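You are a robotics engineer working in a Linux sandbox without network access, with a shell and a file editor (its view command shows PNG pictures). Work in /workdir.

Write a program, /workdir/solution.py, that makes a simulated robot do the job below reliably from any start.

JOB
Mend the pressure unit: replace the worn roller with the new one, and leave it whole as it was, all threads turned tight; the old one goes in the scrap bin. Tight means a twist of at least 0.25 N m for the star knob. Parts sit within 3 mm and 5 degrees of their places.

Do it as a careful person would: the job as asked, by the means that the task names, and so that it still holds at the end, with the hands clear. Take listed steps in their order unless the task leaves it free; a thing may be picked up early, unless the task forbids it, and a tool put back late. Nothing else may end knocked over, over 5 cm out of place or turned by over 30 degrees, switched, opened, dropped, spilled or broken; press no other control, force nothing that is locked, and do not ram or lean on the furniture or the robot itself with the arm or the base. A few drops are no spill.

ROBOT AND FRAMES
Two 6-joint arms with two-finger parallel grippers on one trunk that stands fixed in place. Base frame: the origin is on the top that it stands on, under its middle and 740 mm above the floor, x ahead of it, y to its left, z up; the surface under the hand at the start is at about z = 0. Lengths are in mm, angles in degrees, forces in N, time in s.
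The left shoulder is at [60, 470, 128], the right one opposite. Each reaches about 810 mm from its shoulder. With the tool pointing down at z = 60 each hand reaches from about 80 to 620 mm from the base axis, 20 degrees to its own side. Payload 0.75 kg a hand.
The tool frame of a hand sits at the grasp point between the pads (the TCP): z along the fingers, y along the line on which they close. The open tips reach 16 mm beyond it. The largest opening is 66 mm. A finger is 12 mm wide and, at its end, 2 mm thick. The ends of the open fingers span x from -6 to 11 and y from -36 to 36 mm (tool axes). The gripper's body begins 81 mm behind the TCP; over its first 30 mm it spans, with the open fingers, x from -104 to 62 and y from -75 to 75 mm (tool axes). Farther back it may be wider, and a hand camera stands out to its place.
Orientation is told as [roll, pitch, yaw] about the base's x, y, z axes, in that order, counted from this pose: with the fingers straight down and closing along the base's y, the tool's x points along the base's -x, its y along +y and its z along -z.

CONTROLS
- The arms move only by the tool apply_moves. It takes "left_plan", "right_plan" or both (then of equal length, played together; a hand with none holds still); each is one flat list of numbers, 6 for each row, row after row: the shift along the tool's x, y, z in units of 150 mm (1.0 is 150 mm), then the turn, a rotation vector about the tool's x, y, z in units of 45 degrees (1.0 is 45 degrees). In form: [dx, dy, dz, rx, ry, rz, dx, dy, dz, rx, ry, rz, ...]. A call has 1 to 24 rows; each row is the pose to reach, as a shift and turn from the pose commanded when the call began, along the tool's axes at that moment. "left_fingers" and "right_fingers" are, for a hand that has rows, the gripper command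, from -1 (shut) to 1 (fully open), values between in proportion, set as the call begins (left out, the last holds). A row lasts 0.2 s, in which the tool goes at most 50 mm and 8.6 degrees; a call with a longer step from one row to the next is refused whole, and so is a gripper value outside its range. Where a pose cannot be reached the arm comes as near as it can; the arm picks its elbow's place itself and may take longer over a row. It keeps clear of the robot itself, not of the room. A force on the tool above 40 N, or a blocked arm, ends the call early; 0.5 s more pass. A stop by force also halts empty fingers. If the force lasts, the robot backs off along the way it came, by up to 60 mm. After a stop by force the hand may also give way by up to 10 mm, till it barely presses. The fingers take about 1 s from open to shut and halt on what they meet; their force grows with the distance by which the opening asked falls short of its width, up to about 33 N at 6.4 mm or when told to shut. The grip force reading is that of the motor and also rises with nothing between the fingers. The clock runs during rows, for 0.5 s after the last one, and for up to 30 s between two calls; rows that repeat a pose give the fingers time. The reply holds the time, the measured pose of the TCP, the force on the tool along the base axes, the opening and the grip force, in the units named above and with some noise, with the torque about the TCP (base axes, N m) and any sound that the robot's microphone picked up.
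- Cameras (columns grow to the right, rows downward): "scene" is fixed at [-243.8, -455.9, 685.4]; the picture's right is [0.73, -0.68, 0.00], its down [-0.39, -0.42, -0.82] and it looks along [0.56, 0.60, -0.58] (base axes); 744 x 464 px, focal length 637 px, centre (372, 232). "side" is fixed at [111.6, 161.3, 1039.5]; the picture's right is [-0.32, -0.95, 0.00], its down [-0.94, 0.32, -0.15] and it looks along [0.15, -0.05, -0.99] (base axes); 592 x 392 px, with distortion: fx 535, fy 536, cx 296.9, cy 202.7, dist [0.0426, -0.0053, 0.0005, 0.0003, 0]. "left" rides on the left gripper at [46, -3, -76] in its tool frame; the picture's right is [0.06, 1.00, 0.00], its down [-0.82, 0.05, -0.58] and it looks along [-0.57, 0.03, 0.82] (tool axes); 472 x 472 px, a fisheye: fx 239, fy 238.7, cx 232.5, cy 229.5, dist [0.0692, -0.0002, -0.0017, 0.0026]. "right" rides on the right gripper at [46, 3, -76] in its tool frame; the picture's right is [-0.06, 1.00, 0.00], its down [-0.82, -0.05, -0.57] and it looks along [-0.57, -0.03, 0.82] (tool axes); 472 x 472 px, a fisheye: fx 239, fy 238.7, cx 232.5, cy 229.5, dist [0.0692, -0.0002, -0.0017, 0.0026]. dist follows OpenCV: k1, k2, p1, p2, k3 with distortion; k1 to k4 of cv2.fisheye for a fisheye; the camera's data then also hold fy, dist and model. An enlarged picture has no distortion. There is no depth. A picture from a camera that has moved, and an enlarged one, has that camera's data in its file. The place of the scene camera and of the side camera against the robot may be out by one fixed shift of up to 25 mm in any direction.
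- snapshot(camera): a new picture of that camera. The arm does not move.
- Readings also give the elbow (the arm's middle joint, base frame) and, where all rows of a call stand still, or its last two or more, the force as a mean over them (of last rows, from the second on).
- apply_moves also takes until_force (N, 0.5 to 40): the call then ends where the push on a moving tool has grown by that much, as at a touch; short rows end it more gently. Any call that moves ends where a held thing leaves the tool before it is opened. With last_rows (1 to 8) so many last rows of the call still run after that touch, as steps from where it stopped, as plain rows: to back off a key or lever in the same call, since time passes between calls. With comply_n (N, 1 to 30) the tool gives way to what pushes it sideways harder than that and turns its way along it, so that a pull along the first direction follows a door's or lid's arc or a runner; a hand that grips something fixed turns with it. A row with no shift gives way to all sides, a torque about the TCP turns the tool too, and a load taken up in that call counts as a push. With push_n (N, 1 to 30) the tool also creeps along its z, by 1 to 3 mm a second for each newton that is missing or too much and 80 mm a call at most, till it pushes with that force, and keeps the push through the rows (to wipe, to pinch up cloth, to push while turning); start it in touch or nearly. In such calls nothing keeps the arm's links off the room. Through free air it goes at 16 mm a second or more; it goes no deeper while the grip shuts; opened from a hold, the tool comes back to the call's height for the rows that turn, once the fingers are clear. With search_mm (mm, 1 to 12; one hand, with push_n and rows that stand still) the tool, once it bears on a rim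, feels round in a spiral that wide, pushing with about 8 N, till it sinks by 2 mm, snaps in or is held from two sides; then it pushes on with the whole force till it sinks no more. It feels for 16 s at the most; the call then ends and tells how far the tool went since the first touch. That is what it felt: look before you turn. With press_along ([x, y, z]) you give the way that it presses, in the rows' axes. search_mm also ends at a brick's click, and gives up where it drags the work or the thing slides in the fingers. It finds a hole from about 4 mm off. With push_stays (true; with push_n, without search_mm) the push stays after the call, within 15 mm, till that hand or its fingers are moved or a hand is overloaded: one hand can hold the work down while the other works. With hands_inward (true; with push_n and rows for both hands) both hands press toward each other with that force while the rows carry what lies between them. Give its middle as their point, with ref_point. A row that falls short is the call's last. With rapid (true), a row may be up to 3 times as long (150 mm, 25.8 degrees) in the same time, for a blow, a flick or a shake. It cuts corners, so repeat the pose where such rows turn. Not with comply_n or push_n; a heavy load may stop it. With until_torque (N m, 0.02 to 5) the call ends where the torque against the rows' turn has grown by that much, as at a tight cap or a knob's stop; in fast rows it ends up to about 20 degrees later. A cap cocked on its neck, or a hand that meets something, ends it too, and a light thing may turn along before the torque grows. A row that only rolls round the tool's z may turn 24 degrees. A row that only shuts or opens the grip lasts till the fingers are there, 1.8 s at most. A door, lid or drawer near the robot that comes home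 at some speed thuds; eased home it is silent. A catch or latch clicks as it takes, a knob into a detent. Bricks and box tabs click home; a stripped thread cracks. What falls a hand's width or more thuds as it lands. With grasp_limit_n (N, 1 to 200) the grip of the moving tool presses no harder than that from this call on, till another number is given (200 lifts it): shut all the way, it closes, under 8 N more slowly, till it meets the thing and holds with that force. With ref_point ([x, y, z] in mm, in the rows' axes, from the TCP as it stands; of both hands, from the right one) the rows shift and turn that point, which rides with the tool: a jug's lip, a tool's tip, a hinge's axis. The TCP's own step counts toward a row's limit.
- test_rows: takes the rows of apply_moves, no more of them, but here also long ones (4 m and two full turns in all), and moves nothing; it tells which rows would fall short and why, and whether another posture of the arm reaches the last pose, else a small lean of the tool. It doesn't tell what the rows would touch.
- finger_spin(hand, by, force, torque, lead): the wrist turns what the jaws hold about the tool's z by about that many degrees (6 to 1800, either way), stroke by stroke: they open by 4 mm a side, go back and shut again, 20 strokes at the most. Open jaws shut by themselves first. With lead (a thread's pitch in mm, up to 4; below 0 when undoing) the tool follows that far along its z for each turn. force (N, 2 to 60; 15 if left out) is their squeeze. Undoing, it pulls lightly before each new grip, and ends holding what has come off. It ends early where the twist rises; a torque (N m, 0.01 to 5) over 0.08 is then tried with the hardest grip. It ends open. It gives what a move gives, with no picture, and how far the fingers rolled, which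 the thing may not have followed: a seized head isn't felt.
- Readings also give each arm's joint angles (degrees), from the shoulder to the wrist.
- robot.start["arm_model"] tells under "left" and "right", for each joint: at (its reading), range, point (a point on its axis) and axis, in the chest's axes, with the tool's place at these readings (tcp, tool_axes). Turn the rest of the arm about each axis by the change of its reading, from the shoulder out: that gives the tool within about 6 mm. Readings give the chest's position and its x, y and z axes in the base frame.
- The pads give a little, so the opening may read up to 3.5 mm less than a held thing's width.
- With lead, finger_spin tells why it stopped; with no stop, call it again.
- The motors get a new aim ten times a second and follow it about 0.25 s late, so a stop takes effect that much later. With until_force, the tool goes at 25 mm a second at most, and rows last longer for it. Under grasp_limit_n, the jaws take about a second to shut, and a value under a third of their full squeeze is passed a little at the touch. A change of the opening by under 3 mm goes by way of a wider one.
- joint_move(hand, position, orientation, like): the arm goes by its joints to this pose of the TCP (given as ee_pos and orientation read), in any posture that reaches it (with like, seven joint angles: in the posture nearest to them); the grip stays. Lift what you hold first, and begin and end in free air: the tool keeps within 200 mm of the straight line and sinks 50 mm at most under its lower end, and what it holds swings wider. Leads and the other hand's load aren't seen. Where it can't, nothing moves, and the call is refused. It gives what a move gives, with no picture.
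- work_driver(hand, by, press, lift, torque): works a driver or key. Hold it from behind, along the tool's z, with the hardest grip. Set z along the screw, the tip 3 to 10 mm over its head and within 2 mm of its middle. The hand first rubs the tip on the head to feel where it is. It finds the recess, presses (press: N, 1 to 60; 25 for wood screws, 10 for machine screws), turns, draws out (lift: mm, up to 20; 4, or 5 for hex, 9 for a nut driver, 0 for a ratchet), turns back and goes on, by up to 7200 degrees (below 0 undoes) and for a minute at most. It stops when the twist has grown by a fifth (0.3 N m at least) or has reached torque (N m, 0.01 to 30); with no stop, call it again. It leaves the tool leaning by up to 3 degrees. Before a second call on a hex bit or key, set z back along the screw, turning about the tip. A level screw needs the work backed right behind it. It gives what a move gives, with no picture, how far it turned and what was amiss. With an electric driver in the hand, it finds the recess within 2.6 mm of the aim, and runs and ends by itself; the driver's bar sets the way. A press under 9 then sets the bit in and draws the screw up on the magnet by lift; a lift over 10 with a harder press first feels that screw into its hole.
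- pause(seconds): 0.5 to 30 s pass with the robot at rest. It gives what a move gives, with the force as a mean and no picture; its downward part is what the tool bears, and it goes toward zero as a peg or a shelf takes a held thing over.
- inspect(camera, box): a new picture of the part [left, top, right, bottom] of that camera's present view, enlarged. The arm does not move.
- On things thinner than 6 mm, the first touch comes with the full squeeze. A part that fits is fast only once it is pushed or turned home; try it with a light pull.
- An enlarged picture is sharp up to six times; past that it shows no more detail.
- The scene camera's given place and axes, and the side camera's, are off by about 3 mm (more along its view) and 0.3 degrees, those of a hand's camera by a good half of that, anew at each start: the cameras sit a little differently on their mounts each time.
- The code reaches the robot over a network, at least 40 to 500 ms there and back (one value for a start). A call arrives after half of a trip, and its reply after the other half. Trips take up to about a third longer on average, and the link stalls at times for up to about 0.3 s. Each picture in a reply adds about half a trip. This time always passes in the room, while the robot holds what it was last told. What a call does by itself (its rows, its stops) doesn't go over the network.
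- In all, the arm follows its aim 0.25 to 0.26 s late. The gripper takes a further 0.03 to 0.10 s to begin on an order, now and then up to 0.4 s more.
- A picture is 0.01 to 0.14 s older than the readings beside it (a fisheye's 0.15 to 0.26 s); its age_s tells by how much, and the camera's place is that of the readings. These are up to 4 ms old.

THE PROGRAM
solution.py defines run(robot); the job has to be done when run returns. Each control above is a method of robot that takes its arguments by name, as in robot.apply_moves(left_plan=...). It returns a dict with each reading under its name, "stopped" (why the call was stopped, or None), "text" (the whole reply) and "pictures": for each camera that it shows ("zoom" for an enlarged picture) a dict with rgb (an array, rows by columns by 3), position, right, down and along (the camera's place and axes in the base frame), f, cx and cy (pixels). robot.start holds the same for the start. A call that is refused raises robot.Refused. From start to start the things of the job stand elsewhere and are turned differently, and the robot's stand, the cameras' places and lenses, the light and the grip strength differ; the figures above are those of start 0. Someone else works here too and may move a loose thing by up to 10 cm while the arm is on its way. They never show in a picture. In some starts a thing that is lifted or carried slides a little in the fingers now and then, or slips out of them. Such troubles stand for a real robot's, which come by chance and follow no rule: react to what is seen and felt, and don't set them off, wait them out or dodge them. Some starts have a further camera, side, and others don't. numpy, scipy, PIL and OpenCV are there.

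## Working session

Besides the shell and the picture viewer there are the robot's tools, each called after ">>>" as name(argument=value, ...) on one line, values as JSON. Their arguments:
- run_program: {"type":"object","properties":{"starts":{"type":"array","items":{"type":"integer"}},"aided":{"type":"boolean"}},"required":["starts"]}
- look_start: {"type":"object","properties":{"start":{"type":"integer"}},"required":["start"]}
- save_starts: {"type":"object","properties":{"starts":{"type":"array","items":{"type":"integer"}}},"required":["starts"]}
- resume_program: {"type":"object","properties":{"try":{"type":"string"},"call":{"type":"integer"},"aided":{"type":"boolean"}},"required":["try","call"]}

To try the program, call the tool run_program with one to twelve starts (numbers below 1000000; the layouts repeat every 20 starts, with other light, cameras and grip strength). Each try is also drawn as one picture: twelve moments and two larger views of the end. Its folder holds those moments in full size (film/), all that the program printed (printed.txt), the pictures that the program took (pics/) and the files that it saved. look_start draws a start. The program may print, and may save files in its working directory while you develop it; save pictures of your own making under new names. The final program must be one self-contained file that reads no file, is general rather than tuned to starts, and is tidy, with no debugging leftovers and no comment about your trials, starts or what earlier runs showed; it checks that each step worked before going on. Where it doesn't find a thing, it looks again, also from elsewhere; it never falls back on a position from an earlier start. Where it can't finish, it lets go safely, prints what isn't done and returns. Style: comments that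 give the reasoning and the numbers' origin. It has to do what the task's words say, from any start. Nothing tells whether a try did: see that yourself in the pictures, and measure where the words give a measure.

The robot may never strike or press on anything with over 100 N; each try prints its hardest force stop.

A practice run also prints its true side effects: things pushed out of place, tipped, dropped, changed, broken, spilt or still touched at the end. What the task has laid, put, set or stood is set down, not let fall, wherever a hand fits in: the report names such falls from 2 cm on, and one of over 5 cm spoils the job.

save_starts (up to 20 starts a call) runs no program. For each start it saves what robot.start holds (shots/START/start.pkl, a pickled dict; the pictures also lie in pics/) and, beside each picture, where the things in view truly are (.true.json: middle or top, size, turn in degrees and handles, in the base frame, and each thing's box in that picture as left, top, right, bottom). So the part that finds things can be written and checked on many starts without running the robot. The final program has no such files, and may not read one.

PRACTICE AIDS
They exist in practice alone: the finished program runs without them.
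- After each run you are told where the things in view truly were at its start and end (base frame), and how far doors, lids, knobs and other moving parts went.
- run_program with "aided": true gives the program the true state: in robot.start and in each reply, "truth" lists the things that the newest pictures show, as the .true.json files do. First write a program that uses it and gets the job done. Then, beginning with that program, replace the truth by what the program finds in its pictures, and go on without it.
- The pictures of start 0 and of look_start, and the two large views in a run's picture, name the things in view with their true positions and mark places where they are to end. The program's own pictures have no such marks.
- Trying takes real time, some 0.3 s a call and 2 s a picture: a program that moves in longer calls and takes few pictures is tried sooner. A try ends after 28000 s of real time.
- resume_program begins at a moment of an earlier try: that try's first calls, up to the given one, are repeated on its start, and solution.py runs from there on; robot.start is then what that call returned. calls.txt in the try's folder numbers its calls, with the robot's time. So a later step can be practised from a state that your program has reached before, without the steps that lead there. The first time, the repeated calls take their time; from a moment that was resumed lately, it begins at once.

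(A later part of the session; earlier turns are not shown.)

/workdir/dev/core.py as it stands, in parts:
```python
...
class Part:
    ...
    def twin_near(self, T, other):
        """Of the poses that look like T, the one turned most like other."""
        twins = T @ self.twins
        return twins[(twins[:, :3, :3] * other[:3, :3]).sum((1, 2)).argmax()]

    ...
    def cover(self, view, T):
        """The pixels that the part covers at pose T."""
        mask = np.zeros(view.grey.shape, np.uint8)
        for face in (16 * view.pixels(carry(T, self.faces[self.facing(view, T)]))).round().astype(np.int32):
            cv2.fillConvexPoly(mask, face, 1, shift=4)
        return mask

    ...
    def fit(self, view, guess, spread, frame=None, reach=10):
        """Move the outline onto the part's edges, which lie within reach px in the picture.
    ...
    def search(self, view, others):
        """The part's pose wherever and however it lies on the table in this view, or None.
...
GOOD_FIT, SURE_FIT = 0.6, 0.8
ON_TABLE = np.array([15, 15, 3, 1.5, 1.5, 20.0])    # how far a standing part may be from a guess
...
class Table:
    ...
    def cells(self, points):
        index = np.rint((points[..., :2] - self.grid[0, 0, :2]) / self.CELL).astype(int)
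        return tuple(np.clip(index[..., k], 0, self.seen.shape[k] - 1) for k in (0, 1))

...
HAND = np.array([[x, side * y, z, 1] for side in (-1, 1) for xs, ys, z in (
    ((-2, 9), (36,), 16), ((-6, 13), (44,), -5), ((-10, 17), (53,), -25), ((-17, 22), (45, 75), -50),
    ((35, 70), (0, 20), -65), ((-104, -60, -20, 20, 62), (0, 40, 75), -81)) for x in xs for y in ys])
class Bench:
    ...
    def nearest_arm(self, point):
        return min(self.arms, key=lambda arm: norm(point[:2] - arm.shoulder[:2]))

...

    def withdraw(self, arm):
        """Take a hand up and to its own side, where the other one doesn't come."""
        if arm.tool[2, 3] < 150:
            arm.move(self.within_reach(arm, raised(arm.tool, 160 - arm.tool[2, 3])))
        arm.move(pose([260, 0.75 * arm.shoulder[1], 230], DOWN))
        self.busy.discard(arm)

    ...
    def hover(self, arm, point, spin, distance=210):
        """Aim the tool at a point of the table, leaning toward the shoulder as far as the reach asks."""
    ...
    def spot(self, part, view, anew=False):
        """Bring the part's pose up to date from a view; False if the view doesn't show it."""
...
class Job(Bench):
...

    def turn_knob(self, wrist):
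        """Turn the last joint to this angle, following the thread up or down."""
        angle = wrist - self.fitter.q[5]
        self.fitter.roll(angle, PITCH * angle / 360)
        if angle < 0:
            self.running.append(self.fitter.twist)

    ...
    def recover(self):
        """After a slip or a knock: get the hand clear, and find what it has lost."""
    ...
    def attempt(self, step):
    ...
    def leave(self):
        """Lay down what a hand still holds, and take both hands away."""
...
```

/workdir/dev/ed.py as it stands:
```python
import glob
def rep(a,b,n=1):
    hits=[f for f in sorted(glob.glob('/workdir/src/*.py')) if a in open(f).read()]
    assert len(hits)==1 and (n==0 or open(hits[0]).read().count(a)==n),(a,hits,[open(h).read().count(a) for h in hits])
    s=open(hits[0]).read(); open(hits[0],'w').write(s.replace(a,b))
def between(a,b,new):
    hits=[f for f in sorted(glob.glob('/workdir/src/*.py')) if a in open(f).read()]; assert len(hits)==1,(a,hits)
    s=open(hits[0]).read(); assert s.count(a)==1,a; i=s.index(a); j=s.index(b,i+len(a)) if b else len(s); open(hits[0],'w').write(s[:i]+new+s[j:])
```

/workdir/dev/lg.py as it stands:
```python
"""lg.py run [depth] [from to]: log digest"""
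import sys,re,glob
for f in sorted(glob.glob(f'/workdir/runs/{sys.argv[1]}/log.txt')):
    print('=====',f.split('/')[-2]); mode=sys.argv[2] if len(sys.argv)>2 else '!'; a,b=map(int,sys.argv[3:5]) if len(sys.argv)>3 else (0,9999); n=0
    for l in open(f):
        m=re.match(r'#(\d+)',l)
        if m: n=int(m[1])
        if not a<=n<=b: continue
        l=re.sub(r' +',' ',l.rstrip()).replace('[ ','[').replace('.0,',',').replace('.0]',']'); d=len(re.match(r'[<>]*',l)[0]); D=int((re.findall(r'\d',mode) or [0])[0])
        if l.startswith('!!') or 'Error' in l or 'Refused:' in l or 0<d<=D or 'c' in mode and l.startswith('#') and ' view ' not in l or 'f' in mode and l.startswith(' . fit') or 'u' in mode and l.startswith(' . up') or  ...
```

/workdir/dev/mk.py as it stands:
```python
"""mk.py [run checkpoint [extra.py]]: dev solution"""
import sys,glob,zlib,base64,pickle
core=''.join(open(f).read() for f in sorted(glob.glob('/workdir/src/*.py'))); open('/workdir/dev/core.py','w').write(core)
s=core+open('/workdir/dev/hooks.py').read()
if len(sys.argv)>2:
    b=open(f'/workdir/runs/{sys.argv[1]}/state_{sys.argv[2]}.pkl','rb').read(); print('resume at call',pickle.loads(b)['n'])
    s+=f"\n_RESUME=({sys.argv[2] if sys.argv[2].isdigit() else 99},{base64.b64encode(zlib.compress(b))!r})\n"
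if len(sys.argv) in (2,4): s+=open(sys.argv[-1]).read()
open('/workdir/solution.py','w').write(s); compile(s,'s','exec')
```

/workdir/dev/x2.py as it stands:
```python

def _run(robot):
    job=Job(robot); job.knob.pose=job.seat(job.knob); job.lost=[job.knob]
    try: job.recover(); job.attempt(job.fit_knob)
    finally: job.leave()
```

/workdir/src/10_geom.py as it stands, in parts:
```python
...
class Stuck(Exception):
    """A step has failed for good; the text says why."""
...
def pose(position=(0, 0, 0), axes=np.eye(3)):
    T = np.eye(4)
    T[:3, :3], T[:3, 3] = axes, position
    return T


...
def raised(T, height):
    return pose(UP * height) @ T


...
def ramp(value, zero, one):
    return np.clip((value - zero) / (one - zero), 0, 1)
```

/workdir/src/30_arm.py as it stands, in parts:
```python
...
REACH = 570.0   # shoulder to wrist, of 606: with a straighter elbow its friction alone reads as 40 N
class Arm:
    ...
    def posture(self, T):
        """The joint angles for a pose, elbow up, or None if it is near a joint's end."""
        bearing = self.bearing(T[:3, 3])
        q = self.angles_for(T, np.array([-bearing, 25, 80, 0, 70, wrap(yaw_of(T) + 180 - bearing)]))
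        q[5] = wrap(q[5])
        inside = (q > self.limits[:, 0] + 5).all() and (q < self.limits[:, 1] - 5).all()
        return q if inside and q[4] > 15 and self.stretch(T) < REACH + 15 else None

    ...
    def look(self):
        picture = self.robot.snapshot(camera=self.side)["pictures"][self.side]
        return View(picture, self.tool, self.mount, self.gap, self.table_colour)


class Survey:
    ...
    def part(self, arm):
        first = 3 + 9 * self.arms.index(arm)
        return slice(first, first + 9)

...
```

```bash
cd /workdir && python3 dev/lg.py 023_start42 4cf 0 175 | grep -v 'knob 0\.[0-5]' | cut -c1-150 | head -40; python3 dev/vf.py 023_start42:1,2,3,4,5,6,7,8
```

```text
===== 023_start42
#0 236.5 l -> [255.7 351.4 227.1] [-0.9 0.4 -2.4] F[6.8 -4.6 2.4] Tz 0.0 gap 65.9
#0 236.5 r -> [262.9 -354.3 233.6] [-0.7 -1.1 -0.2] F[2.7 1.5 -2.6] Tz 0.0 gap 66.0
> recover #127 t236.5
>> find_again star knob #127 t236.5
>>> inspect star knob #127 t236.5
#128 240.3 l {plan: 16} -> [331.6 50.5 155.1] [-0.2 0.1 88.2] F[-7.5 12.1 -3.2] Tz -0.03 gap 65.9
<<< inspect False
>>> find star knob #129 t240.3
>>>> hover left [331.4 50] 0 210 #129 t240.3
#130 246.9 l {plan: 24} -> [321.9 63.8 211.1] [-0.1 -10.0 -57.1] F[4.5 -10.6 2.2] Tz 0.04 gap 65.9
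 . fit v 1 star knob 0.87 [-0.5 -0.8 -0.7 -0.1 -0.1 -10.7] [407.1 61.4 17.5] z[-32.3 47.3 -0.1] yaw -145.7 in hand [-14.0 70.5 199] true ([405, 64, 18
 . fit v 1 star knob 0.88 [0.1 -0.8 -0.6 -0.1 -0.0 3.8] [407.0 61.4 17.6] z[-31.9 47.6 -0.1] yaw -146.2 in hand [-14.0 70.5 198.8] true ([405, 64, 18]
>>>> hover left [407.0 61.4] 0 150 #131 t246.9
#132 251.1 l {plan: 7} -> [403.8 65.4 152.1] [0.1 -10.2 -49.9] F[-6.4 6.4 -1] Tz -0.01 gap 65.9
>>>> hover left [380 100] 0 210 #133 t251.1
#134 253.2 l {plan: 6} -> [381.0 100.2 211.7] [0.0 -5.0 -49.2] F[0.3 -0.7 -5.6] Tz 0.02 gap 65.9
 . fit v 3 star knob 0.97 [-1.7 1.9 -1.1 -0.2 -0.1 1.9] [405.3 63.3 16.5] z[-33.4 46.5 -0.4] yaw -144.9 in hand [-26.6 -5.7 198.2] true ([405, 64, 18]
>>>> hover left [405.3 63.3] 0 150 #135 t253.2
#136 255.3 l {plan: 6} -> [400.8 69.3 150.2] [0.0 -9.7 -49.4] F[1.9 -0.5 4.3] Tz -0.01 gap 65.9
>>>> hover left [200 100] 0 210 #137 t255.3
#138 260.0 l {plan: 10} -> [207.9 80.6 208.5] [0.1 0.1 -69.1] F[5.2 -10.7 1.1] Tz 0.01 gap 65.9
>>>> hover right [380 -100] 0 210 #139 t260.0
#140 263.5 l {plan: 13} -> [259.7 351.5 230.3] [0.2 0.1 -0] F[6.6 -4.7 3.4] Tz -0.03 gap 65.9
#141 266.7 r {plan: 13} -> [380.0 -100.1 211.8] [0.1 -5.0 49.4] F[-6.8 -8.8 -3.8] Tz -0.03 gap 66.0
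 . fit v 6 star knob 0.88 [6.1 0.2 -1.0 0.3 0.3 2.8] [411.4 63.5 15.5] z[-35.7 44.8 0] yaw -141.4 in hand [-126.9 82.3 208.3] true ([405, 64, 18], 37,
>>>> hover left [411.4 63.5] 0 150 #142 t266.7
#143 270.2 r {plan: 13} -> [260.2 -352.2 230.2] [-0.0 -0.1 -0] F[7.0 5.0 2.9] Tz 0.04 gap 66.0
#144 273.7 l {plan: 14} -> [406.9 68.3 151.9] [0.0 -10.0 -49.2] F[-8.5 11.1 -3.3] Tz 0.04 gap 65.9
>>>> hover right [200 -100] 0 210 #145 t273.7
#146 277.4 l {plan: 14} -> [260.5 352.4 229.6] [0.2 0.0 -0.2] F[6.1 -4.6 3.1] Tz -0.01 gap 65.9
#147 280.6 r {plan: 13} -> [207.0 -80.6 210.2] [0.0 -0.2 69.2] F[-4.5 -11.3 -5.4] Tz -0.02 gap 66.0
>>>> hover left [380 300] 0 210 #148 t280.6
#149 284.2 r {plan: 13} -> [258.9 -353.1 229.3] [-0.1 0.1 -0] F[6.6 5.1 4.2] Tz 0.0 gap 66.0
#150 286.6 l {plan: 9} -> [399.0 291.9 210.4] [-0.2 0.0 -27.8] F[-9.8 3.7 -4.5] Tz 0.05 gap 65.9
>>>> hover left [200 300] 0 210 #151 t286.6
#152 289.6 l {plan: 10} -> [212.2 284.8 209.5] [0.2 0.1 -50.5] F[5.4 -6.6 0.6] Tz -0.03 gap 65.9
 . fit v 10 star knob 0.64 [-9.9 -12.2 -0.0 -0.2 -0.1 -3.2] [401.5 51.4 15.5] z[-33.1 46.8 -0.2] yaw -145.0 in hand [-300.9 -2.8 193.5] true ([405, 64
>>>> hover left [401.5 51.4] 0 150 #153 t289.6
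#154 293.1 l {plan: 13} -> [397.5 56.9 153.1] [-0.0 -10.1 -50.9] F[-8.9 11.1 -3.8] Tz -0.01 gap 65.9
```

```bash
cd /workdir/dev && cat > /tmp/p1.py <<'EOF'
from ed import *
between('''    def spot(self, part, view''','''    def plan_grip''','''    def spot(self, part, view, in_doubt=False):
        """Bring the part's pose up to date from a view; False if the view doesn't show it."""
        T, share = (None, 0) if part.pose is None else part.fit(view, part.pose, ON_TABLE)
        if share < GOOD_FIT or in_doubt:
            others = [each for each in self.parts if each not in (part, self.bin) and each.pose is not None]
            found = part.search(view, sum(each.cover(view, each.pose) for each in others))
            T = T if found is None and share > SURE_FIT else found
        if T is not None:
            part.pose = T if part.pose is None else part.twin_near(T, part.pose)
        return T is not None

    def find(self, part):
        """Look where the part was last, then over the rest of the table, then from other sides."""
        def seen(place, spin, distance, in_doubt):
            arm = self.nearest_arm(place)
            self.hover(arm, place, spin, distance)
            return self.spot(part, self.look(arm), in_doubt)

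        def in_range(T):
            return np.clip(T[:2, 3], [180, -420], [450, 420])

        places, last = [np.array([x, y]) for y in (-100, 100, -300, 300) for x in (380, 200)], part.pose
        if last is not None:
            places = [in_range(last)] + sorted(places, key=lambda place: norm(place - last[:2, 3]))
        for spin, place in itertools.product((0, 110, -110), places):
            if seen(place, spin, 210, False):       # what seems far off or tipped over gets a second look
                tipped = part.pose[2, 2] < 0.9
                if not tipped and norm(part.pose[:2, 3] - place) < 150:
                    return
                if seen(in_range(part.pose), spin, 150 if tipped else 210, True):
                    return
            part.pose = last
        raise Stuck(f"the {part.name} is nowhere to be seen")

''')
EOF
python3 - < /tmp/p1.py; cd ..; python3 dev/mk.py 021_start42 end dev/x2.py
```

```text
resume at call 127
```

>>> resume_program(try="021_start42", call=127, aided=true)

```text
start 42: the program ran to its end; ended at 346 s after 75 calls; force stops 8, the hardest at 41 N; side effects: none; picture: runs/024_start42/film.png
truly, at the start (base frame, mm): steel roller middle [330.0, 95.0, 51.0], turned -90.0 degrees; new roller middle [281.0, -114.0, 23.0], turned -132.0 degrees; bridge plate middle [330.0, 50.0, 79.0], turned -90.0 degrees; star knob middle [330.0, 50.0, 96.0], turned -90.0 degrees; worn roller middle [330.0, 5.0, 51.0], turned -90.0 degrees; scrap bin top [328.0, -267.0, 4.0], turned -91.0 degrees; pressure unit base middle [330.0, 50.0, 46.0], turned -90.0 degrees; label roll middle [180.0, -30.0, 20.0], turned -90.0 degrees; scrap bin middle [328.0, -267.0, 25.0], turned -91.0 degrees; leaflet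 middle [514.0, 165.0, 133.0], turned -90.0 degrees
truly, at the end (base frame, mm): steel roller middle [330.0, 95.0, 51.0], turned -90.0 degrees; new roller middle [281.0, -114.0, 23.0], turned -132.0 degrees; bridge plate middle [329.0, 50.0, 79.0], turned -90.0 degrees; star knob middle [405.0, 64.0, 18.0], turned 37.0 degrees; worn roller middle [330.0, 5.0, 51.0], turned -90.0 degrees; scrap bin top [328.0, -267.0, 4.0], turned -91.0 degrees; scrap bin middle [328.0, -267.0, 25.0], turned -91.0 degrees; leaflet middle [520.0, 164.0, 133.0], turned -89.0 degrees; pressure unit base middle [330.0, 50.0, 46.0], turned -90.0 degrees; label roll middle [180.0, -30.0, 20.0], turned -90.0 degrees
Trying again: stopped in row 9 (left hand): the force on the tool passed its limit at 40 N (the readings are from after the stop); the commanded pose is now the measured one.
Trying again: stopped in row 7 (left hand): the force on the tool passed its limit at 40 N (the readings are from after the stop); the commanded pose is now the measured one.
Trying again: stopped in row 7 (left hand): the force on the tool passed its limit at 40 N (the readings are from after the stop); the commanded pose is now the measured one.
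Trying again: stopped in row 6 (left hand): the force on the tool passed its limit at 40 N (the readings are from after the stop); the commanded pose is now the measured one.
Trying again: stopped in row 6 (left hand): the force on the tool passed its limit at 40 N (the readings are from after the stop); the commanded pose is now the measured one.
Trying again: stopped in row 5 (left hand): the force on the tool passed its limit at 40 N (the readings are from after the stop); the commanded pose is now the measured one.
Trying again: stopped in row 3 (left hand): the force on the tool passed its limit at 41 N (the readings are from after the stop); the commanded pose is now the measured one.
Trying again: stopped in row 6 (left hand): the force on the tool passed its limit at 40 N (the readings are from after the stop); the commanded pose is now the measured one.
8, in _run
    try: job.recover(); job.attempt(job.fit_knob)
                        ~~~~~~~~~~~^^^^^^^^^^^^^^
  File "solution.py", line 1516, in g
    r=f(s,*a,**k)
  File "solution.py", line 1432, in attempt
    raise Stuck("it went wrong eight times")
<run_path>.Stuck: it went wrong eight times

calls 202 t 346.0 cpu 7
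```

```bash
cd /workdir && python3 dev/lg.py 024_start42 5kf 0 200 | grep -v 'knob 0\.[0-5]' | cut -c1-130 | head -60
```

```text
===== 024_start42
> recover #127 t236.5
>> find_again star knob #127 t236.5
>>> inspect star knob #127 t236.5
<<< inspect False
>>> find star knob #129 t240.3
>>>> hover left [331.4 50] 0 210 #129 t240.3
 . fit v 1 star knob 0.87 [-1.1 0.6 -0.7 -0.1 -0.1 -10.7] [407.2 61.2 17.5] z[-32.3 47.3 -0.2] yaw -145.7 in hand [-14.0 69.7 199.
 . fit v 1 star knob 0.87 [-1.5 -0.2 -0.7 -0.1 -0.1 -25] [407.2 61.2 17.5] z[-32.8 47.0 -0.2] yaw -145.0 in hand [-14.1 69.7 199.6
>>>> hover left [407.2 61.2] 0 150 #131 t246.9
 . fit v 2 star knob 0.93 [0.4 3.1 -0.7 -0.0 0.0 1.3] [407.6 64.2 16.8] z[-33.9 46.2 -0.2] yaw -144.0 in hand [21.3 1.8 133.7] tru
> attempt g #133 t251.3
>> fit_knob #133 t251.3
>>> start_knob #133 t251.3
>>>> fetch left star knob #133 t251.3
>>>>> plan_grip left star knob 135 #133 t251.3
<<<<< plan_grip 957.40 [403.7 69.6 25.2]
>>>>> plan_grip right star knob 135 #133 t251.3
<<<<< plan_grip inf None
>>>>> take left star knob [403.7 69.6 25.2] #133 t251.3
 . fit v 3 star knob 0.79 [1.8 -0.8 -1.3 -0.4 -0.4 -1.1] [409.4 63.4 15.5] z[-33.0 46.8 -0.7] yaw -146.1 in hand [-12.7 -0.1 68] t
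 . fit v 4 star knob 0.61 [-0.2 2.0 -0.3 0.1 0.1 0.1] [409.1 65.4 15.2] z[-33.0 46.8 -0.6] yaw -145.8 in hand [-31.6 7.2 37] true 
!! 143 stops so far: 1, the hardest at 40 N stopped in row 9 (left hand): the force on the tool passed its limit at 40 N (the read
!! 143 settle Retry('stopped in row 9 (left hand): the force on the tool passed its limit at 40 N (the readings are from after the
>> recover #143 t273.0
>>> let_go left #143 t273.0
>> fit_knob #147 t277.6
>>> start_knob #147 t277.6
>>>> fetch left star knob #147 t277.6
>>>>> plan_grip left star knob 135 #147 t277.6
<<<<< plan_grip 893.12 [405.3 70.9 23.6]
>>>>> plan_grip right star knob 135 #147 t277.6
<<<<< plan_grip inf None
>>>>> take left star knob [405.3 70.9 23.6] #147 t277.6
 . fit v 5 star knob 0.78 [0.1 -2.3 -0.7 -0.3 -0.3 -0.6] [409.3 63.2 14.5] z[-32.6 47.1 -1] yaw -147.1 in hand [-11.1 3.3 66.7] tr
!! 151 stops so far: 2, the hardest at 40 N stopped in row 7 (left hand): the force on the tool passed its limit at 40 N (the read
!! 151 take Retry('stopped in row 7 (left hand): the force on the tool passed its limit at 40 N (the readings are from after the s
>> recover #151 t282.5
>>> let_go left #151 t282.5
>> fit_knob #155 t287.1
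>>> start_knob #155 t287.1
>>>> fetch left star knob #155 t287.1
>>>>> plan_grip left star knob 135 #155 t287.1
<<<<< plan_grip 868.37 [405.4 68.7 22.8]
>>>>> plan_grip right star knob 135 #155 t287.1
<<<<< plan_grip inf None
>>>>> take left star knob [405.4 68.7 22.8] #155 t287.1
 . fit v 6 star knob 0.80 [0.7 0.3 -0.2 -0.3 -0.1 1.2] [409.9 63.4 14.3] z[-33.5 46.4 -1.3] yaw -146.5 in hand [-12.3 2.7 65] true
!! 159 stops so far: 3, the hardest at 40 N stopped in row 7 (left hand): the force on the tool passed its limit at 40 N (the read
!! 159 take Retry('stopped in row 7 (left hand): the force on the tool passed its limit at 40 N (the readings are from after the s
>> recover #159 t291.7
>>> let_go left #159 t291.7
>> fit_knob #163 t296.4
>>> start_knob #163 t296.4
>>>> fetch left star knob #163 t296.4
>>>>> plan_grip left star knob 135 #163 t296.4
<<<<< plan_grip 871.42 [406.0 68.9 22.5]
>>>>> plan_grip right star knob 135 #163 t296.4
<<<<< plan_grip inf None
>>>>> take left star knob [406.0 68.9 22.5] #163 t296.4
```

```bash
cd /workdir && grep -h '< plan_grip' runs/01[78]*/log.txt runs/020*/log.txt | awk '{print int($3)}' | sort -n | uniq -c | awk '{printf "%s:%s ",$2,$1}'; echo; grep -B1 '< plan_grip [0-9][0-9][0-9]' runs/01[78]*/log.txt runs/020*/log.txt | cut -c1-110 | head -20; cat dev/vm.py | head -20
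```

```text
-9:44 -8:29 -7:3 -6:6 -5:7 -4:2 -3:4 -2:3 -1:3 0:30 2:9 3:2 4:2 5:2 6:3 7:1 8:1 9:1 12:2 14:1 19:1 21:1 23:1 25:4 26:5 27:1 29:1 33:1 36:1 39:2 40:2 45:1 47:1 49:1 51:2 60:1 61:1 68:2 69:1 78:1 79:1 99:1 137:1 144:1 
runs/017_start32/log.txt->>>>> plan_grip left new roller 0 #201 t359.9
runs/017_start32/log.txt:<<<<< plan_grip 144.71 [397.5  73.6  28.1]
--
runs/020_start42/log.txt->>>>> plan_grip left new roller 45 #203 t318.3
runs/020_start42/log.txt:<<<<< plan_grip 137.41 [ 280.7 -110.8   28.7]
"""vm.py run:state ...  height maps"""
from vf import *
import pickle
ims=[]
for a in sys.argv[1:]:
    run,s=a.split(':'); st=pickle.load(open(f'/workdir/runs/{run}/state_{s}.pkl','rb')); H=st['seen'].astype(float)[10:160,30:-10]
    im=cv2.applyColorMap((np.clip(H,0,150)*1.7).astype(np.uint8),cv2.COLORMAP_JET)[...,::-1].copy(); im[H==0]=255; im[H==300]=0
    im[20::20,::2]//=2; im[::2,10::20]//=2
    ims.append(cv2.resize(im[::-1,::-1],None,fx=2.5,fy=2.5,interpolation=0))
sheet(ims,min(3,len(ims)),'a',sys.argv[1:])
```

```bash
cd /workdir/dev && cat > /tmp/p1.py <<'EOF'
from ed import *
between('''        points = (poses @ HAND.T)''','''            if arm.posture(poses[i])''','''        points = (poses @ HAND.T).transpose(0, 2, 1)
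        depth = ndimage.maximum_filter(heights, 3)[self.table.cells(points)] + 1 - points[..., 2]
        # The heights are upper bounds, too high beside tall things, so a few points may seem to be under them.
        under = ramp(depth, 0, 15).sum(1)
        stretch = np.maximum(arm.stretch(poses), arm.stretch(raised(poses, 70)))
        costs = costs + 30 * under + np.maximum(stretch - REACH + 40, 0)
        for i in [i for i in np.argsort(costs) if stretch[i] < REACH and under[i] < 8][:60]:
''')
EOF
python3 - < /tmp/p1.py; cd ..; cat > dev/x2.py <<'EOF'

def _run(robot):
    job=Job(robot); job.lost=[job.knob]
    try: job.recover(); job.attempt(job.fit_knob)
    finally: job.leave()
EOF
python3 dev/mk.py 016_start25 end dev/x2.py; tail -3 runs/016_start25/calls.txt | cut -c1-100
```

```text
resume at call 321
319 512.5 s snapshot
320 517.5 s apply_moves
321 517.7 s snapshot
```

>>> resume_program(try="016_start25", call=321, aided=true)

```text
start 25: the program ran to its end; ended at 799 s after 187 calls; force stops 0; side effects: none; picture: runs/025_start25/film.png
truly, at the start (base frame, mm): steel roller middle [330.0, 195.0, 51.0], turned -90.0 degrees; new roller middle [239.0, -22.0, 23.0], turned -80.0 degrees; bridge plate middle [330.0, 150.0, 79.0], turned -90.0 degrees; star knob middle [330.0, 150.0, 96.0], turned -90.0 degrees; worn roller middle [330.0, 105.0, 51.0], turned -90.0 degrees; scrap bin top [326.0, -205.0, 4.0], turned -58.0 degrees; leaflet middle [512.0, 192.0, 133.0], turned -93.0 degrees; pressure unit base middle [330.0, 150.0, 46.0], turned -90.0 degrees; scrap bin middle [326.0, -205.0, 25.0], turned -58.0 degrees; label roll middle [180.0, 70.0, 20.0], turned -90.0 degrees
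truly, at the end (base frame, mm): steel roller middle [330.0, 195.0, 51.0], turned -90.0 degrees; new roller middle [330.0, 105.0, 51.0], turned 51.0 degrees; bridge plate middle [330.0, 149.0, 79.0], turned -90.0 degrees; star knob middle [330.0, 150.0, 96.0], turned -32.0 degrees; worn roller middle [324.0, -208.0, 27.0], turned -97.0 degrees; scrap bin top [326.0, -204.0, 4.0], turned -58.0 degrees; scrap bin middle [326.0, -204.0, 25.0], turned -58.0 degrees; pressure unit base middle [330.0, 150.0, 46.0], turned -90.0 degrees; leaflet middle [512.0, 192.0, 133.0], turned -93.0 degrees; label roll middle [180.0, 70.0, 20.0], turned -90.0 degrees
calls 508 t 798.9 cpu 10
```

```bash
cd /workdir && python3 dev/lg.py 025_start25 5kf 0 375 | grep -v 'knob 0\.[0-4]' | cut -c1-130 | head -60
```

```text
===== 025_start25
> recover #321 t517.7
>> let_go left #321 t517.7
>> find_again star knob #325 t522.8
>>> find star knob #325 t522.8
>>>> hover left [225.0 169] 0 210 #325 t522.8
 . fit v 0 star knob 0.99 [0.2 -0.8 -1.5 0.2 0.4 4.4] [225.9 170.0 13.5] z[39.9 -19.1 36.4] yaw 64.4 in hand [20.9 2.5 196.9] true
 . fit v 0 star knob 0.99 [0.4 -0.3 -1.5 0.2 0.4 -10.1] [225.9 170.1 13.5] z[40.0 -18.7 36.5] yaw 64.9 in hand [20.9 2.5 196.9] tr
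 . fit v 0 star knob 0.98 [-0.3 -1.3 -1.5 0.3 0.4 18.7] [225.9 170.1 13.5] z[39.6 -19.6 36.4] yaw 63.7 in hand [20.9 2.5 196.9] tr
>>>> hover left [225.9 170.1] 0 150 #327 t527.8
 . fit v 1 star knob 0.98 [0.5 -0.4 -0.6 0.3 0.5 -0.3] [226.4 169.7 13] z[40.2 -19.1 36] yaw -115.3 in hand [19.7 0.4 137.5] true 
 . fit v 1 star knob 0.97 [-0.1 -0.5 -1.5 0.3 0.5 4.5] [226.4 169.8 13.5] z[40.0 -19.1 36.4] yaw 64.5 in hand [19.8 0.4 136.9] tru
 . fit v 1 star knob 0.97 [0.0 0.2 -1.5 0.3 0.5 -10.1] [226.4 169.8 13.5] z[40.1 -18.8 36.4] yaw 64.9 in hand [19.7 0.4 136.9] tru
 . fit v 1 star knob 0.96 [-0.5 -0.9 -1.5 0.4 0.5 19.3] [226.4 169.8 13.5] z[39.9 -19.2 36.4] yaw 64.3 in hand [19.7 0.4 136.9] tr
> attempt g #329 t532.0
>> fit_knob #329 t532.0
>>> start_knob #329 t532.0
>>>> fetch left star knob #329 t532.0
>>>>> plan_grip left star knob 135 #329 t532.0
<<<<< plan_grip 43.83 [228.1 169.0 23.5]
>>>>> plan_grip right star knob 135 #329 t532.0
<<<<< plan_grip inf None
>>>>> take left star knob [228.1 169.0 23.5] #329 t532.0
 . fit v 2 star knob 0.92 [0.7 -0.6 -0.2 0.2 0.6 -0.8] [227.1 169.2 13.4] z[40.2 -19.5 35.9] yaw -115.9 in hand [-3.2 -0.3 70.2] t
 . fit v 3 star knob 0.72 [0.7 -0.1 0.4 -0.1 -0.0 1.1] [227.7 169.1 13.8] z[40.5 -18.7 36] yaw -114.9 in hand [0.2 0.5 12.9] true 
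 TRUTH star knob [226, 169, 15] -115.0 51
 TRUTH star knob [226, 170, 45] -115.0 51
 . fit v 4 star knob 0.80 [0.8 -0.1 0.2 0.1 0.7 0.8] [228.6 169.8 44.3] z[41.2 -18.3 35.4] yaw -114.0 in hand [1.1 0.2 9.3] true (
>>>>> park left left #339 t547.7
 TRUTH star knob [224, 170, 124] -115.0 51
 TRUTH star knob [243, 151, 151] -121.0 1
 . fit v 5 star knob 0.65 [-4.2 2.5 0.7 0.6 0.1 -0.5] [244.8 153.7 152.5] z[0.1 -0.3 57.3] yaw -120.6 in hand [3.9 0.3 5.3] true (
 . fit v 5 star knob 0.57 [-2.3 1.2 -1.0 7.8 14.5 0.5] [246.5 152.6 151.5] z[-2.8 2.4 57.2] yaw -119.7 in hand [3.2 0.1 7.4] true 
 . fit v 5 star knob 0.67 [-4.7 2.9 8.7 -9.4 -16.5 -0.5] [244.3 154.1 152.7] z[0.8 -0.4 57.3] yaw -120.3 in hand [4.2 0.4 4.8] tru
 TRUTH star knob [224, 164, 30] -121.0 1
 . fit v 6 star knob 0.51 [2.5 -1.3 -0.2 0.5 -0.9 -1] [227.8 164.2 32.3] z[-1.0 -0.6 57.3] yaw -121.0 in hand [2.5 0.5 6.9] true (
 . fit v 6 star knob 0.51 [2.9 -1.5 6.6 0.3 -1.1 -1.1] [228.2 163.9 32.1] z[-1.2 -0.4 57.3] yaw -121.2 in hand [2.3 0.5 7.4] true 
 TRUTH star knob [224, 163, 16] -121.0 1
 TRUTH star knob [224, 164, 13] -121.0 1
 TRUTH star knob [224, 163, 13] -121.0 1
 TRUTH star knob [225, 162, 13] -121.0 1
 TRUTH star knob [225, 162, 13] -121.0 0
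>>>>> plan_grip left star knob 0 #352 t568.9
<<<<< plan_grip 8.63 [225.4 163.1 22.7]
>>>>> take left star knob [225.4 163.1 22.7] #352 t568.9
 . fit v 7 star knob 0.78 [0.8 -1.1 -2.6 0.0 0.1 -0.6] [226.3 161.9 12.1] z[-0.0 0.5 57.3] yaw -120.7 in hand [0.9 0.2 70.2] true 
 . fit v 8 star knob 0.69 [0.3 -0.5 0.1 0.1 -0.0 -0.1] [226.5 161.4 12.2] z[-0.0 0.3 57.3] yaw -120.7 in hand [0.3 0.8 10.5] true 
 TRUTH star knob [225, 161, 13] -121.0 0
 TRUTH star knob [225, 161, 40] -121.0 0
 . fit v 9 star knob 0.67 [-5.3 -0.5 -5.0 0.0 -3.1 -1.2] [221.3 160.4 34.2] z[-2.8 0.0 57.2] yaw -121.8 in hand [-5.6 0.5 13.2] tr
 . fit v 9 star knob 0.87 [-3.7 -0.2 -5.1 0.2 -12.3 -0.9] [223.0 160.6 35.2] z[7.9 -0.6 56.7] yaw -121.3 in hand [-3.9 0.3 12.2] t
>>>> align star knob #365 t588.5
 TRUTH star knob [225, 160, 124] -121.0 1
 TRUTH star knob [281, 136, 126] 46.0 5
 TRUTH star knob [316, 122, 129] 151.0 7
 . fit v 10 star knob 0.98 [0.2 -2.1 3.3 -2.3 0.1 0.3] [318.5 124.0 127.1] z[0.3 2.3 57.2] yaw -90.4 in hand [-1.3 0.1 9.2] true (
 TRUTH star knob [330, 151, 123] 150.0 5
>>>>> settle [332.1 150.6 96] [-2.6 0.0 21.6] #370 t603.3
 TRUTH star knob [330, 150, 109] 150.0 5
 TRUTH star knob [329, 149, 110] 151.0 5
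```

```bash
cd /workdir && cat > dev/st.py <<'EOF'
"""st.py glob...: best share per view by part and context"""
import sys,re,glob,collections,numpy as np
G=collections.defaultdict(dict); U=collections.defaultdict(collections.Counter)
for f in sorted(sum((glob.glob(f'/workdir/runs/{a}/log.txt') for a in sys.argv[1:]),[])):
    run=f.split('/')[-2].replace('_start','/'); ctx='';gap=66
    for l in open(f):
        m=re.match(r'>+ (\w+)',l)
        if m and m[1] not in('settle','push','hover','withdraw','close','plan_grip','let_go','turn_knob'): ctx=m[1]
        m=re.search(r' gap ([\d.]+)',l)
        if m: gap=float(m[1])
        m=re.match(r'  \. fit v (\d+) (\w+) \w+ ([\d.]+)',l)
        if m:
            g=G[m[2],ctx+'*'*(gap<62)]; k=f'{run}:{m[1]}'; g[k]=max(g.get(k,0),float(m[3]))
        m=re.match(r'  \. update v (\d+) (\w+) (\S+)',l)
        if m: U[ctx][m[2][0]+str(m[3].count('x'))]+=1
for k in sorted(G):
    v=sorted(G[k].items(),key=lambda x:x[1]); s=[x[1] for x in v]
    print(*k,len(s),np.percentile(s,[10,50]).round(2),*[f'{a}={b}' for a,b in v[:4] if b<.68])
for k in U: print(k,dict(U[k]))
EOF
python3 dev/st.py '017*' '018_start[237-9]*' '018_start1[1-7]' '020*'
```

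```text
bridge align* 77 [0.97 0.99]
bridge find 1 [1. 1.]
bridge inspect 50 [0.94 0.95]
bridge inspect* 25 [0.96 0.98]
bridge park* 26 [0.94 0.95]
bridge set_down* 25 [0.96 0.99]
bridge take 52 [0.96 1.  ]
bridge take* 25 [0.95 0.98]
new align* 111 [0.98 1.  ]
new find 27 [0.99 1.  ]
new inspect 25 [0.99 1.  ]
new park* 19 [0.95 1.  ]
new set_down* 19 [0.95 1.  ]
new take 91 [0.99 1.  ]
new take* 45 [0.98 1.  ]
scrap find 51 [0.72 0.82] 018/26:6=0.58 018/14:5=0.62
scrap take* 26 [0.66 0.76] 018/17:31=0.56 018/17:32=0.61 017/21:31=0.64
star align* 61 [0.76 0.89]
star grip_knob 325 [0.75 0.83]
star grip_knob* 25 [0.82 0.89]
star inspect 50 [0.88 0.92]
star park* 25 [1. 1.]
star set_down* 25 [0.9  0.98]
star take 50 [0.83 0.94]
star take* 25 [0.75 0.93] 020/44:56=0.62 017/32:53=0.66
worn inspect 27 [0.98 1.  ]
worn inspect* 26 [0.94 0.98]
worn park* 25 [0.94 0.98]
worn set_down 25 [0.82 0.98]
worn set_down* 50 [0.71 0.89] 020/42:32=0.56 020/45:31=0.64
worn take 50 [0.81 0.93]
worn take* 51 [0.81 0.95]
find_unit {'T6': 37, 'T4': 12, 'T5': 26}
inspect {'T5': 61, 'T2': 52, 'T4': 17, 'T6': 22}
align {'F1': 130, 'T1': 65, 'T2': 80, 'F0': 150, 'T4': 16, 'T3': 35, 'T5': 3}
calibrate {'T6': 19, 'T5': 18, 'F0': 26, 'F1': 5, 'T4': 11, 'F3': 1}
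```

```bash
cd /workdir && python3 dev/vf.py 018_start26:6 018_start14:5 018_start17:31 017_start21:31 020_start44:56 025_start25:6,9 020_start42:32 z
```

```text
(no output)
```

View /workdir/view/a.png

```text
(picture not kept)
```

```bash
cd /workdir && ls runs | tail -3 && wc -l src/*.py && cat > dev/ka.py <<'EOF'
"""ka.py glob...: true offset and tilt of each part when it is pushed onto its pin, and number of aligns"""
import sys,re,glob,numpy as np
for f in sorted(sum((glob.glob(f'/workdir/runs/{a}/log.txt') for a in sys.argv[1:]),[])):
    T={};cur=None;out=[]
    for l in open(f):
        m=re.search(r'TRUTH (\D+) \[(.*)\] (\S+) (\S+)',l)
        if m: T[m[1]]=(np.array(eval(m[2])),float(m[3]),m[4])
        m=re.search(r'fit v \d+ star knob .* true \(\[(.*)\]',l)
        if m and 'u' not in T: T['u']=np.array(eval(m[1]))
        m=re.match(r'>+ align (\w+ \w+)',l)
        if m: cur=m[1]
        if cur and re.match(r'>+ push',l):
            p,y,t=T[cur]; d=p-T.get('pressure unit base',[T['u']])[0]+[0,45*(cur[0]=='n'),0]; out.append(f'{cur[0]}({d[0]:.0f},{d[1]:.0f})t{t}'); cur=None
    print(f.split('/')[-2][4:],*out)
EOF
python3 dev/ka.py '017*' '018*' '020*' | column -c 160
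```

```text
023_start42
024_start42
025_start25
  113 src/10_geom.py
  217 src/20_view.py
  221 src/25_parts.py
  293 src/30_arm.py
  617 src/40_job.py
 1461 totalbash: column: command not found
Exception ignored on flushing sys.stdout:
BrokenPipeError: [Errno 32] Broken pipe
```

```bash
cd /workdir && python3 dev/ka.py '017*' '018*' '020*' | paste - -
```

```text
start21 n(0,0)t1 b(0,0)t0 s(0,0)t0	start32 n(0,0)t0 n(-1,0)t0 b(0,0)t0 s(0,1)t4
start11 n(0,0)t0 b(0,0)t0 s(0,0)t0	start13 n(0,-1)t0 b(0,0)t0 s(0,0)t0
start14 n(0,0)t1 b(0,0)t1 s(0,-1)t1	start17 n(1,0)t0 b(1,0)t0 s(0,-1)t0
start19	start23 n(0,0)t0 n(0,-1)t0 b(0,0)t0 s(0,0)t0
start24 n(0,0)t0 b(0,0)t0 s(0,0)t1	start26 n(0,-1)t0 b(1,0)t0 s(-1,0)t1
start35 n(0,0)t0 b(0,0)t0 s(0,-1)t0	start7 n(0,-1)t0 b(0,0)t0 s(-1,0)t0
start8 n(0,0)t1 b(0,0)t0 s(0,0)t5	start9 n(0,-1)t0 n(0,0)t0 n(0,0)t0 b(0,0)t0 s(-1,0)t1
start19 n(0,0)t0 b(0,0)t0 s(0,0)t1	start40 n(0,0)t0 b(0,0)t0 s(0,0)t0
start41 n(0,0)t1 b(0,0)t1 s(0,-1)t1	start42 n(0,-1)t0 b(0,0)t1 s(0,-1)t0
start43 n(0,-1)t1 b(0,0)t0 s(-1,0)t1	start44 n(-1,1)t0 b(0,0)t0 s(0,-1)t1
start45 n(0,-1)t0 b(0,0)t0 s(-1,-1)t3	start46 n(0,0)t0 b(1,0)t0 s(0,0)t2
start47 n(0,0)t0 n(-1,0)t0 n(-1,0)t0 b(0,0)t0 s(0,-1)t1	start48 n(0,0)t1 n(0,0)t1 b(0,1)t0 s(0,-1)t1
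start49 n(0,0)t0 n(0,-1)t1 n(0,0)t0 n(0,0)t1 b(-1,0)t0 s(-1,-1)t1	start50 n(0,0)t0 b(1,0)t1 s(0,-1)t1
```

```bash
cd /workdir && for r in 020_start49 020_start47; do awk '/> align new/{on=1} /> check_seated new/{on=0} on' runs/$r/log.txt | awk '/> push/{p=1} /> align/{p=0} p' | grep -v 'view \|update\|glue\|leaflet\|steel' | sed -E 's/ +/ /g; s/\{plan: [0-9]+\} -> //; s/ Tz.*//; s/\.0,/,/g; s/ in hand.*//' | cut -c1-120 | head -42; echo; done
```

```text
>>>> push [326.3 108.7 52.0] 3 9 #252 t414.3
 TRUTH new roller [330, 105, 107.0] 114.0 0
#253 416.0 l [326.3 108.7 112.7] [-0.5 -0.2 89.3] F[ 2.1 -2.2 1.9]
 TRUTH new roller [330, 105, 103.0] 114.0 0
#254 417.3 l [326.7 108.5 108.8] [-0.2 -0.5 89.2] F[-3.5 7.4 0.2]
#255 418.6 l [326.6 108.6 108.7] [-0.2 -0.3 89.2] F[ 5.3 -6.7 8.3]
#256 419.9 l [326.4 108.7 108.6] [-0.5 -0.1 89.2] F[ 4.0 -5.2 14.7]
<<<< push True
 . fit v 43 new roller 1.00 [ 0.0 0.0 0.0 0.1 0.0 -0.1] [326.2 105.9 102.2] z[-0.2 0.2 57.3] yaw -91.1
>>>> push [326.3 108.7 119.9] 5 14 #257 t419.9
 TRUTH new roller [329, 106, 104.0] 114.0 0
#258 421.6 l [325.1 110.2 111.0] [ 0.1 -0.5 89.3] F[-3.1 4.5 -7.7]
 TRUTH new roller [329, 106, 109.0] 114.0 0
#259 422.9 l [325.1 109.8 115.7] [-0.2 -0.2 89.3] F[ 2.5 -3.0 -8.1]
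 TRUTH new roller [329, 106, 111.0] 114.0 0
#260 424.3 l [325.0 110.1 117.6] [ 0.0 -0.4 89.2] F[-6.6 8.3 -5.9]
<<<< push False
>>>> push [325.8 108.6 52.0] 3 9 #269 t434.6
 TRUTH new roller [329, 106, 106.0] 114.0 0
#270 436.3 l [325.1 109.4 111.7] [ 0.1 -0.5 89.4] F[-6.4 7.7 -4.2]
 TRUTH new roller [330, 104, 104.0] 114.0 1
#271 437.7 l [326.1 107.5 109.9] [-0.3 0.2 89.6] F[ 5.2 -7.0 -1.8]
#272 439.0 l [326.1 107.7 109.6] [-0.4 0.1 89.5] F[-0.3 -0.2 8.5]
<<<< push True
 . fit v 46 new roller 1.00 [-0.0 -0.0 0.0 0.0 -0.0 -0.1] [325.8 104.9 103.1] z[-0.1 0.2 57.3] yaw -91.2
>>>> push [325.9 108.6 120.0] 5 14 #273 t439.0
 TRUTH new roller [330, 105, 110.0] 114.0 0
#274 440.7 l [326.1 108.1 115.9] [-0.3 0.0 89.5] F[ -0.2 0.8 -10.3]
 TRUTH new roller [330, 105, 115.0] 115.0 0
#275 442.0 l [325.9 108.4 121.6] [-0.3 0.0 89.6] F[ -1.0 1.0 -10.4]
<<<< push False
>>>> push [325.6 108.2 52.0] 3 9 #281 t448.8
 TRUTH new roller [330, 105, 107.0] 115.0 1
#282 450.5 l [325.8 108.1 113.2] [-0.2 0.1 90.0] F[ 4.9 -7.0 -1.5]
 TRUTH new roller [330, 104, 104.0] 115.0 1
#283 451.9 l [325.6 107.3 109.7] [-0.5 0.1 89.9] F[-1.7 2.6 1.9]
#284 453.2 l [325.6 107.4 109.5] [-0.5 0.0 89.9] F[ 0.5 -1.2 6.4]
 TRUTH new roller [330, 104, 103.0] 115.0 1
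#285 454.5 l [325.8 107.6 109.2] [-0.4 0.1 90.0] F[ 1.2 -1.9 10.6]
<<<< push True
 . fit v 49 new roller 1.00 [-0.0 0.0 0.0 -0.0 -0.0 -0.1] [325.6 104.8 102.8] z[-0.1 0.1 57.3] yaw -90.9
>>>> push [325.6 108.1 119.9] 5 14 #286 t454.5

>>>> push [333.0 108.8 50.6] 3 9 #239 t408.1
 TRUTH new roller [329, 106, 106.0] -135.0 0
#240 409.7 l [332.5 109.8 111.2] [-0.1 0.6 89.8] F[ 2.9 -1.6 0.9]
 TRUTH new roller [330, 105, 103.0] -134.0 0
#241 411.0 l [333.6 108.8 108.1] [-0.2 0.6 90.2] F[-1.4 2.5 2.3]
 TRUTH new roller [330, 105, 103.0] -135.0 0
#242 412.3 l [333.6 108.8 108.0] [-0.2 0.6 89.9] F[ 4.1 -5.0 14.4]
<<<< push True
 . fit v 43 new roller 1.00 [-0.0 -0.0 0.0 0.2 -0.0 -0.0] [333.5 105.8 102.9] z[-0.2 -0.1 57.3] yaw -90.1
>>>> push [333.0 108.8 118.5] 5 14 #243 t412.3
 TRUTH new roller [329, 105, 106.0] -134.0 0
#244 413.9 l [332.7 109.3 111.0] [ 0.1 0.5 90.4] F[ 0.4 0.3 -10.3]
 TRUTH new roller [329, 105, 111.0] -135.0 0
#245 415.2 l [332.6 109.1 115.8] [-0.0 0.6 90.2] F[ 0.3 0.3 -10.6]
 TRUTH new roller [329, 105, 116.0] -135.0 0
#246 416.5 l [332.6 108.8 120.5] [-0.1 0.7 90.2] F[ 0.0 0.6 -10.8]
<<<< push False
>>>> push [332.6 108.9 50.6] 3 9 #254 t425.3
 TRUTH new roller [330, 105, 104.0] -135.0 0
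#255 426.9 l [332.4 108.6 109.0] [-0.1 0.5 90.0] F[ 0.8 -1.7 0.6]
 TRUTH new roller [330, 104, 103.0] -135.0 0
#256 428.2 l [332.7 108.5 107.9] [-0.1 0.5 90.0] F[ 2.5 -1.9 10.6]
 TRUTH new roller [330, 105, 103.0] -135.0 0
#257 429.5 l [332.8 108.6 107.8] [-0.2 0.6 90.0] F[ 2.2 -3.2 14.5]
<<<< push True
 . fit v 46 new roller 1.00 [-0.0 -0.1 0.0 0.3 -0.0 -0.0] [332.6 105.5 102.7] z[-0.1 -0.2 57.3] yaw -90.0
>>>> push [332.6 109.0 118.5] 5 14 #258 t429.5
 TRUTH new roller [330, 104, 109.0] -135.0 0
#259 431.1 l [333.0 108.5 113.5] [-0.0 0.8 90.1] F[ 3.7 -5.4 -7.6]
 TRUTH new roller [330, 105, 114.0] -135.0 0
#260 432.4 l [332.8 109.0 118.7] [-0.1 0.9 90.2] F[ 1.7 -1.6 -9.7]
<<<< push False
>>>> push [332.5 109.0 50.5] 3 9 #267 t440.4
 TRUTH new roller [329, 105, 105.0] -135.0 0
#268 442.2 l [331.8 109.0 110.6] [-0.2 0.7 90.2] F[ 2.0 -1.8 1.8]
 TRUTH new roller [330, 105, 101.0] -134.0 0
#269 443.5 l [332.3 109.2 105.8] [ 0.3 0.6 90.5] F[-1.4 2.2 -0.3]
 TRUTH new roller [330, 105, 97.0] -134.0 0
#270 444.8 l [332.8 109.0 102.3] [-0.0 0.8 90.4] F[ 5.1 -6.4 -0.3]
 TRUTH new roller [330, 105, 94.0] -134.0 0
#271 446.1 l [333.0 109.2 99.1] [-0.0 0.8 90.4] F[ 1.1 -1.7 0.9]
 TRUTH new roller [330, 105, 92.0] -134.0 0
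```

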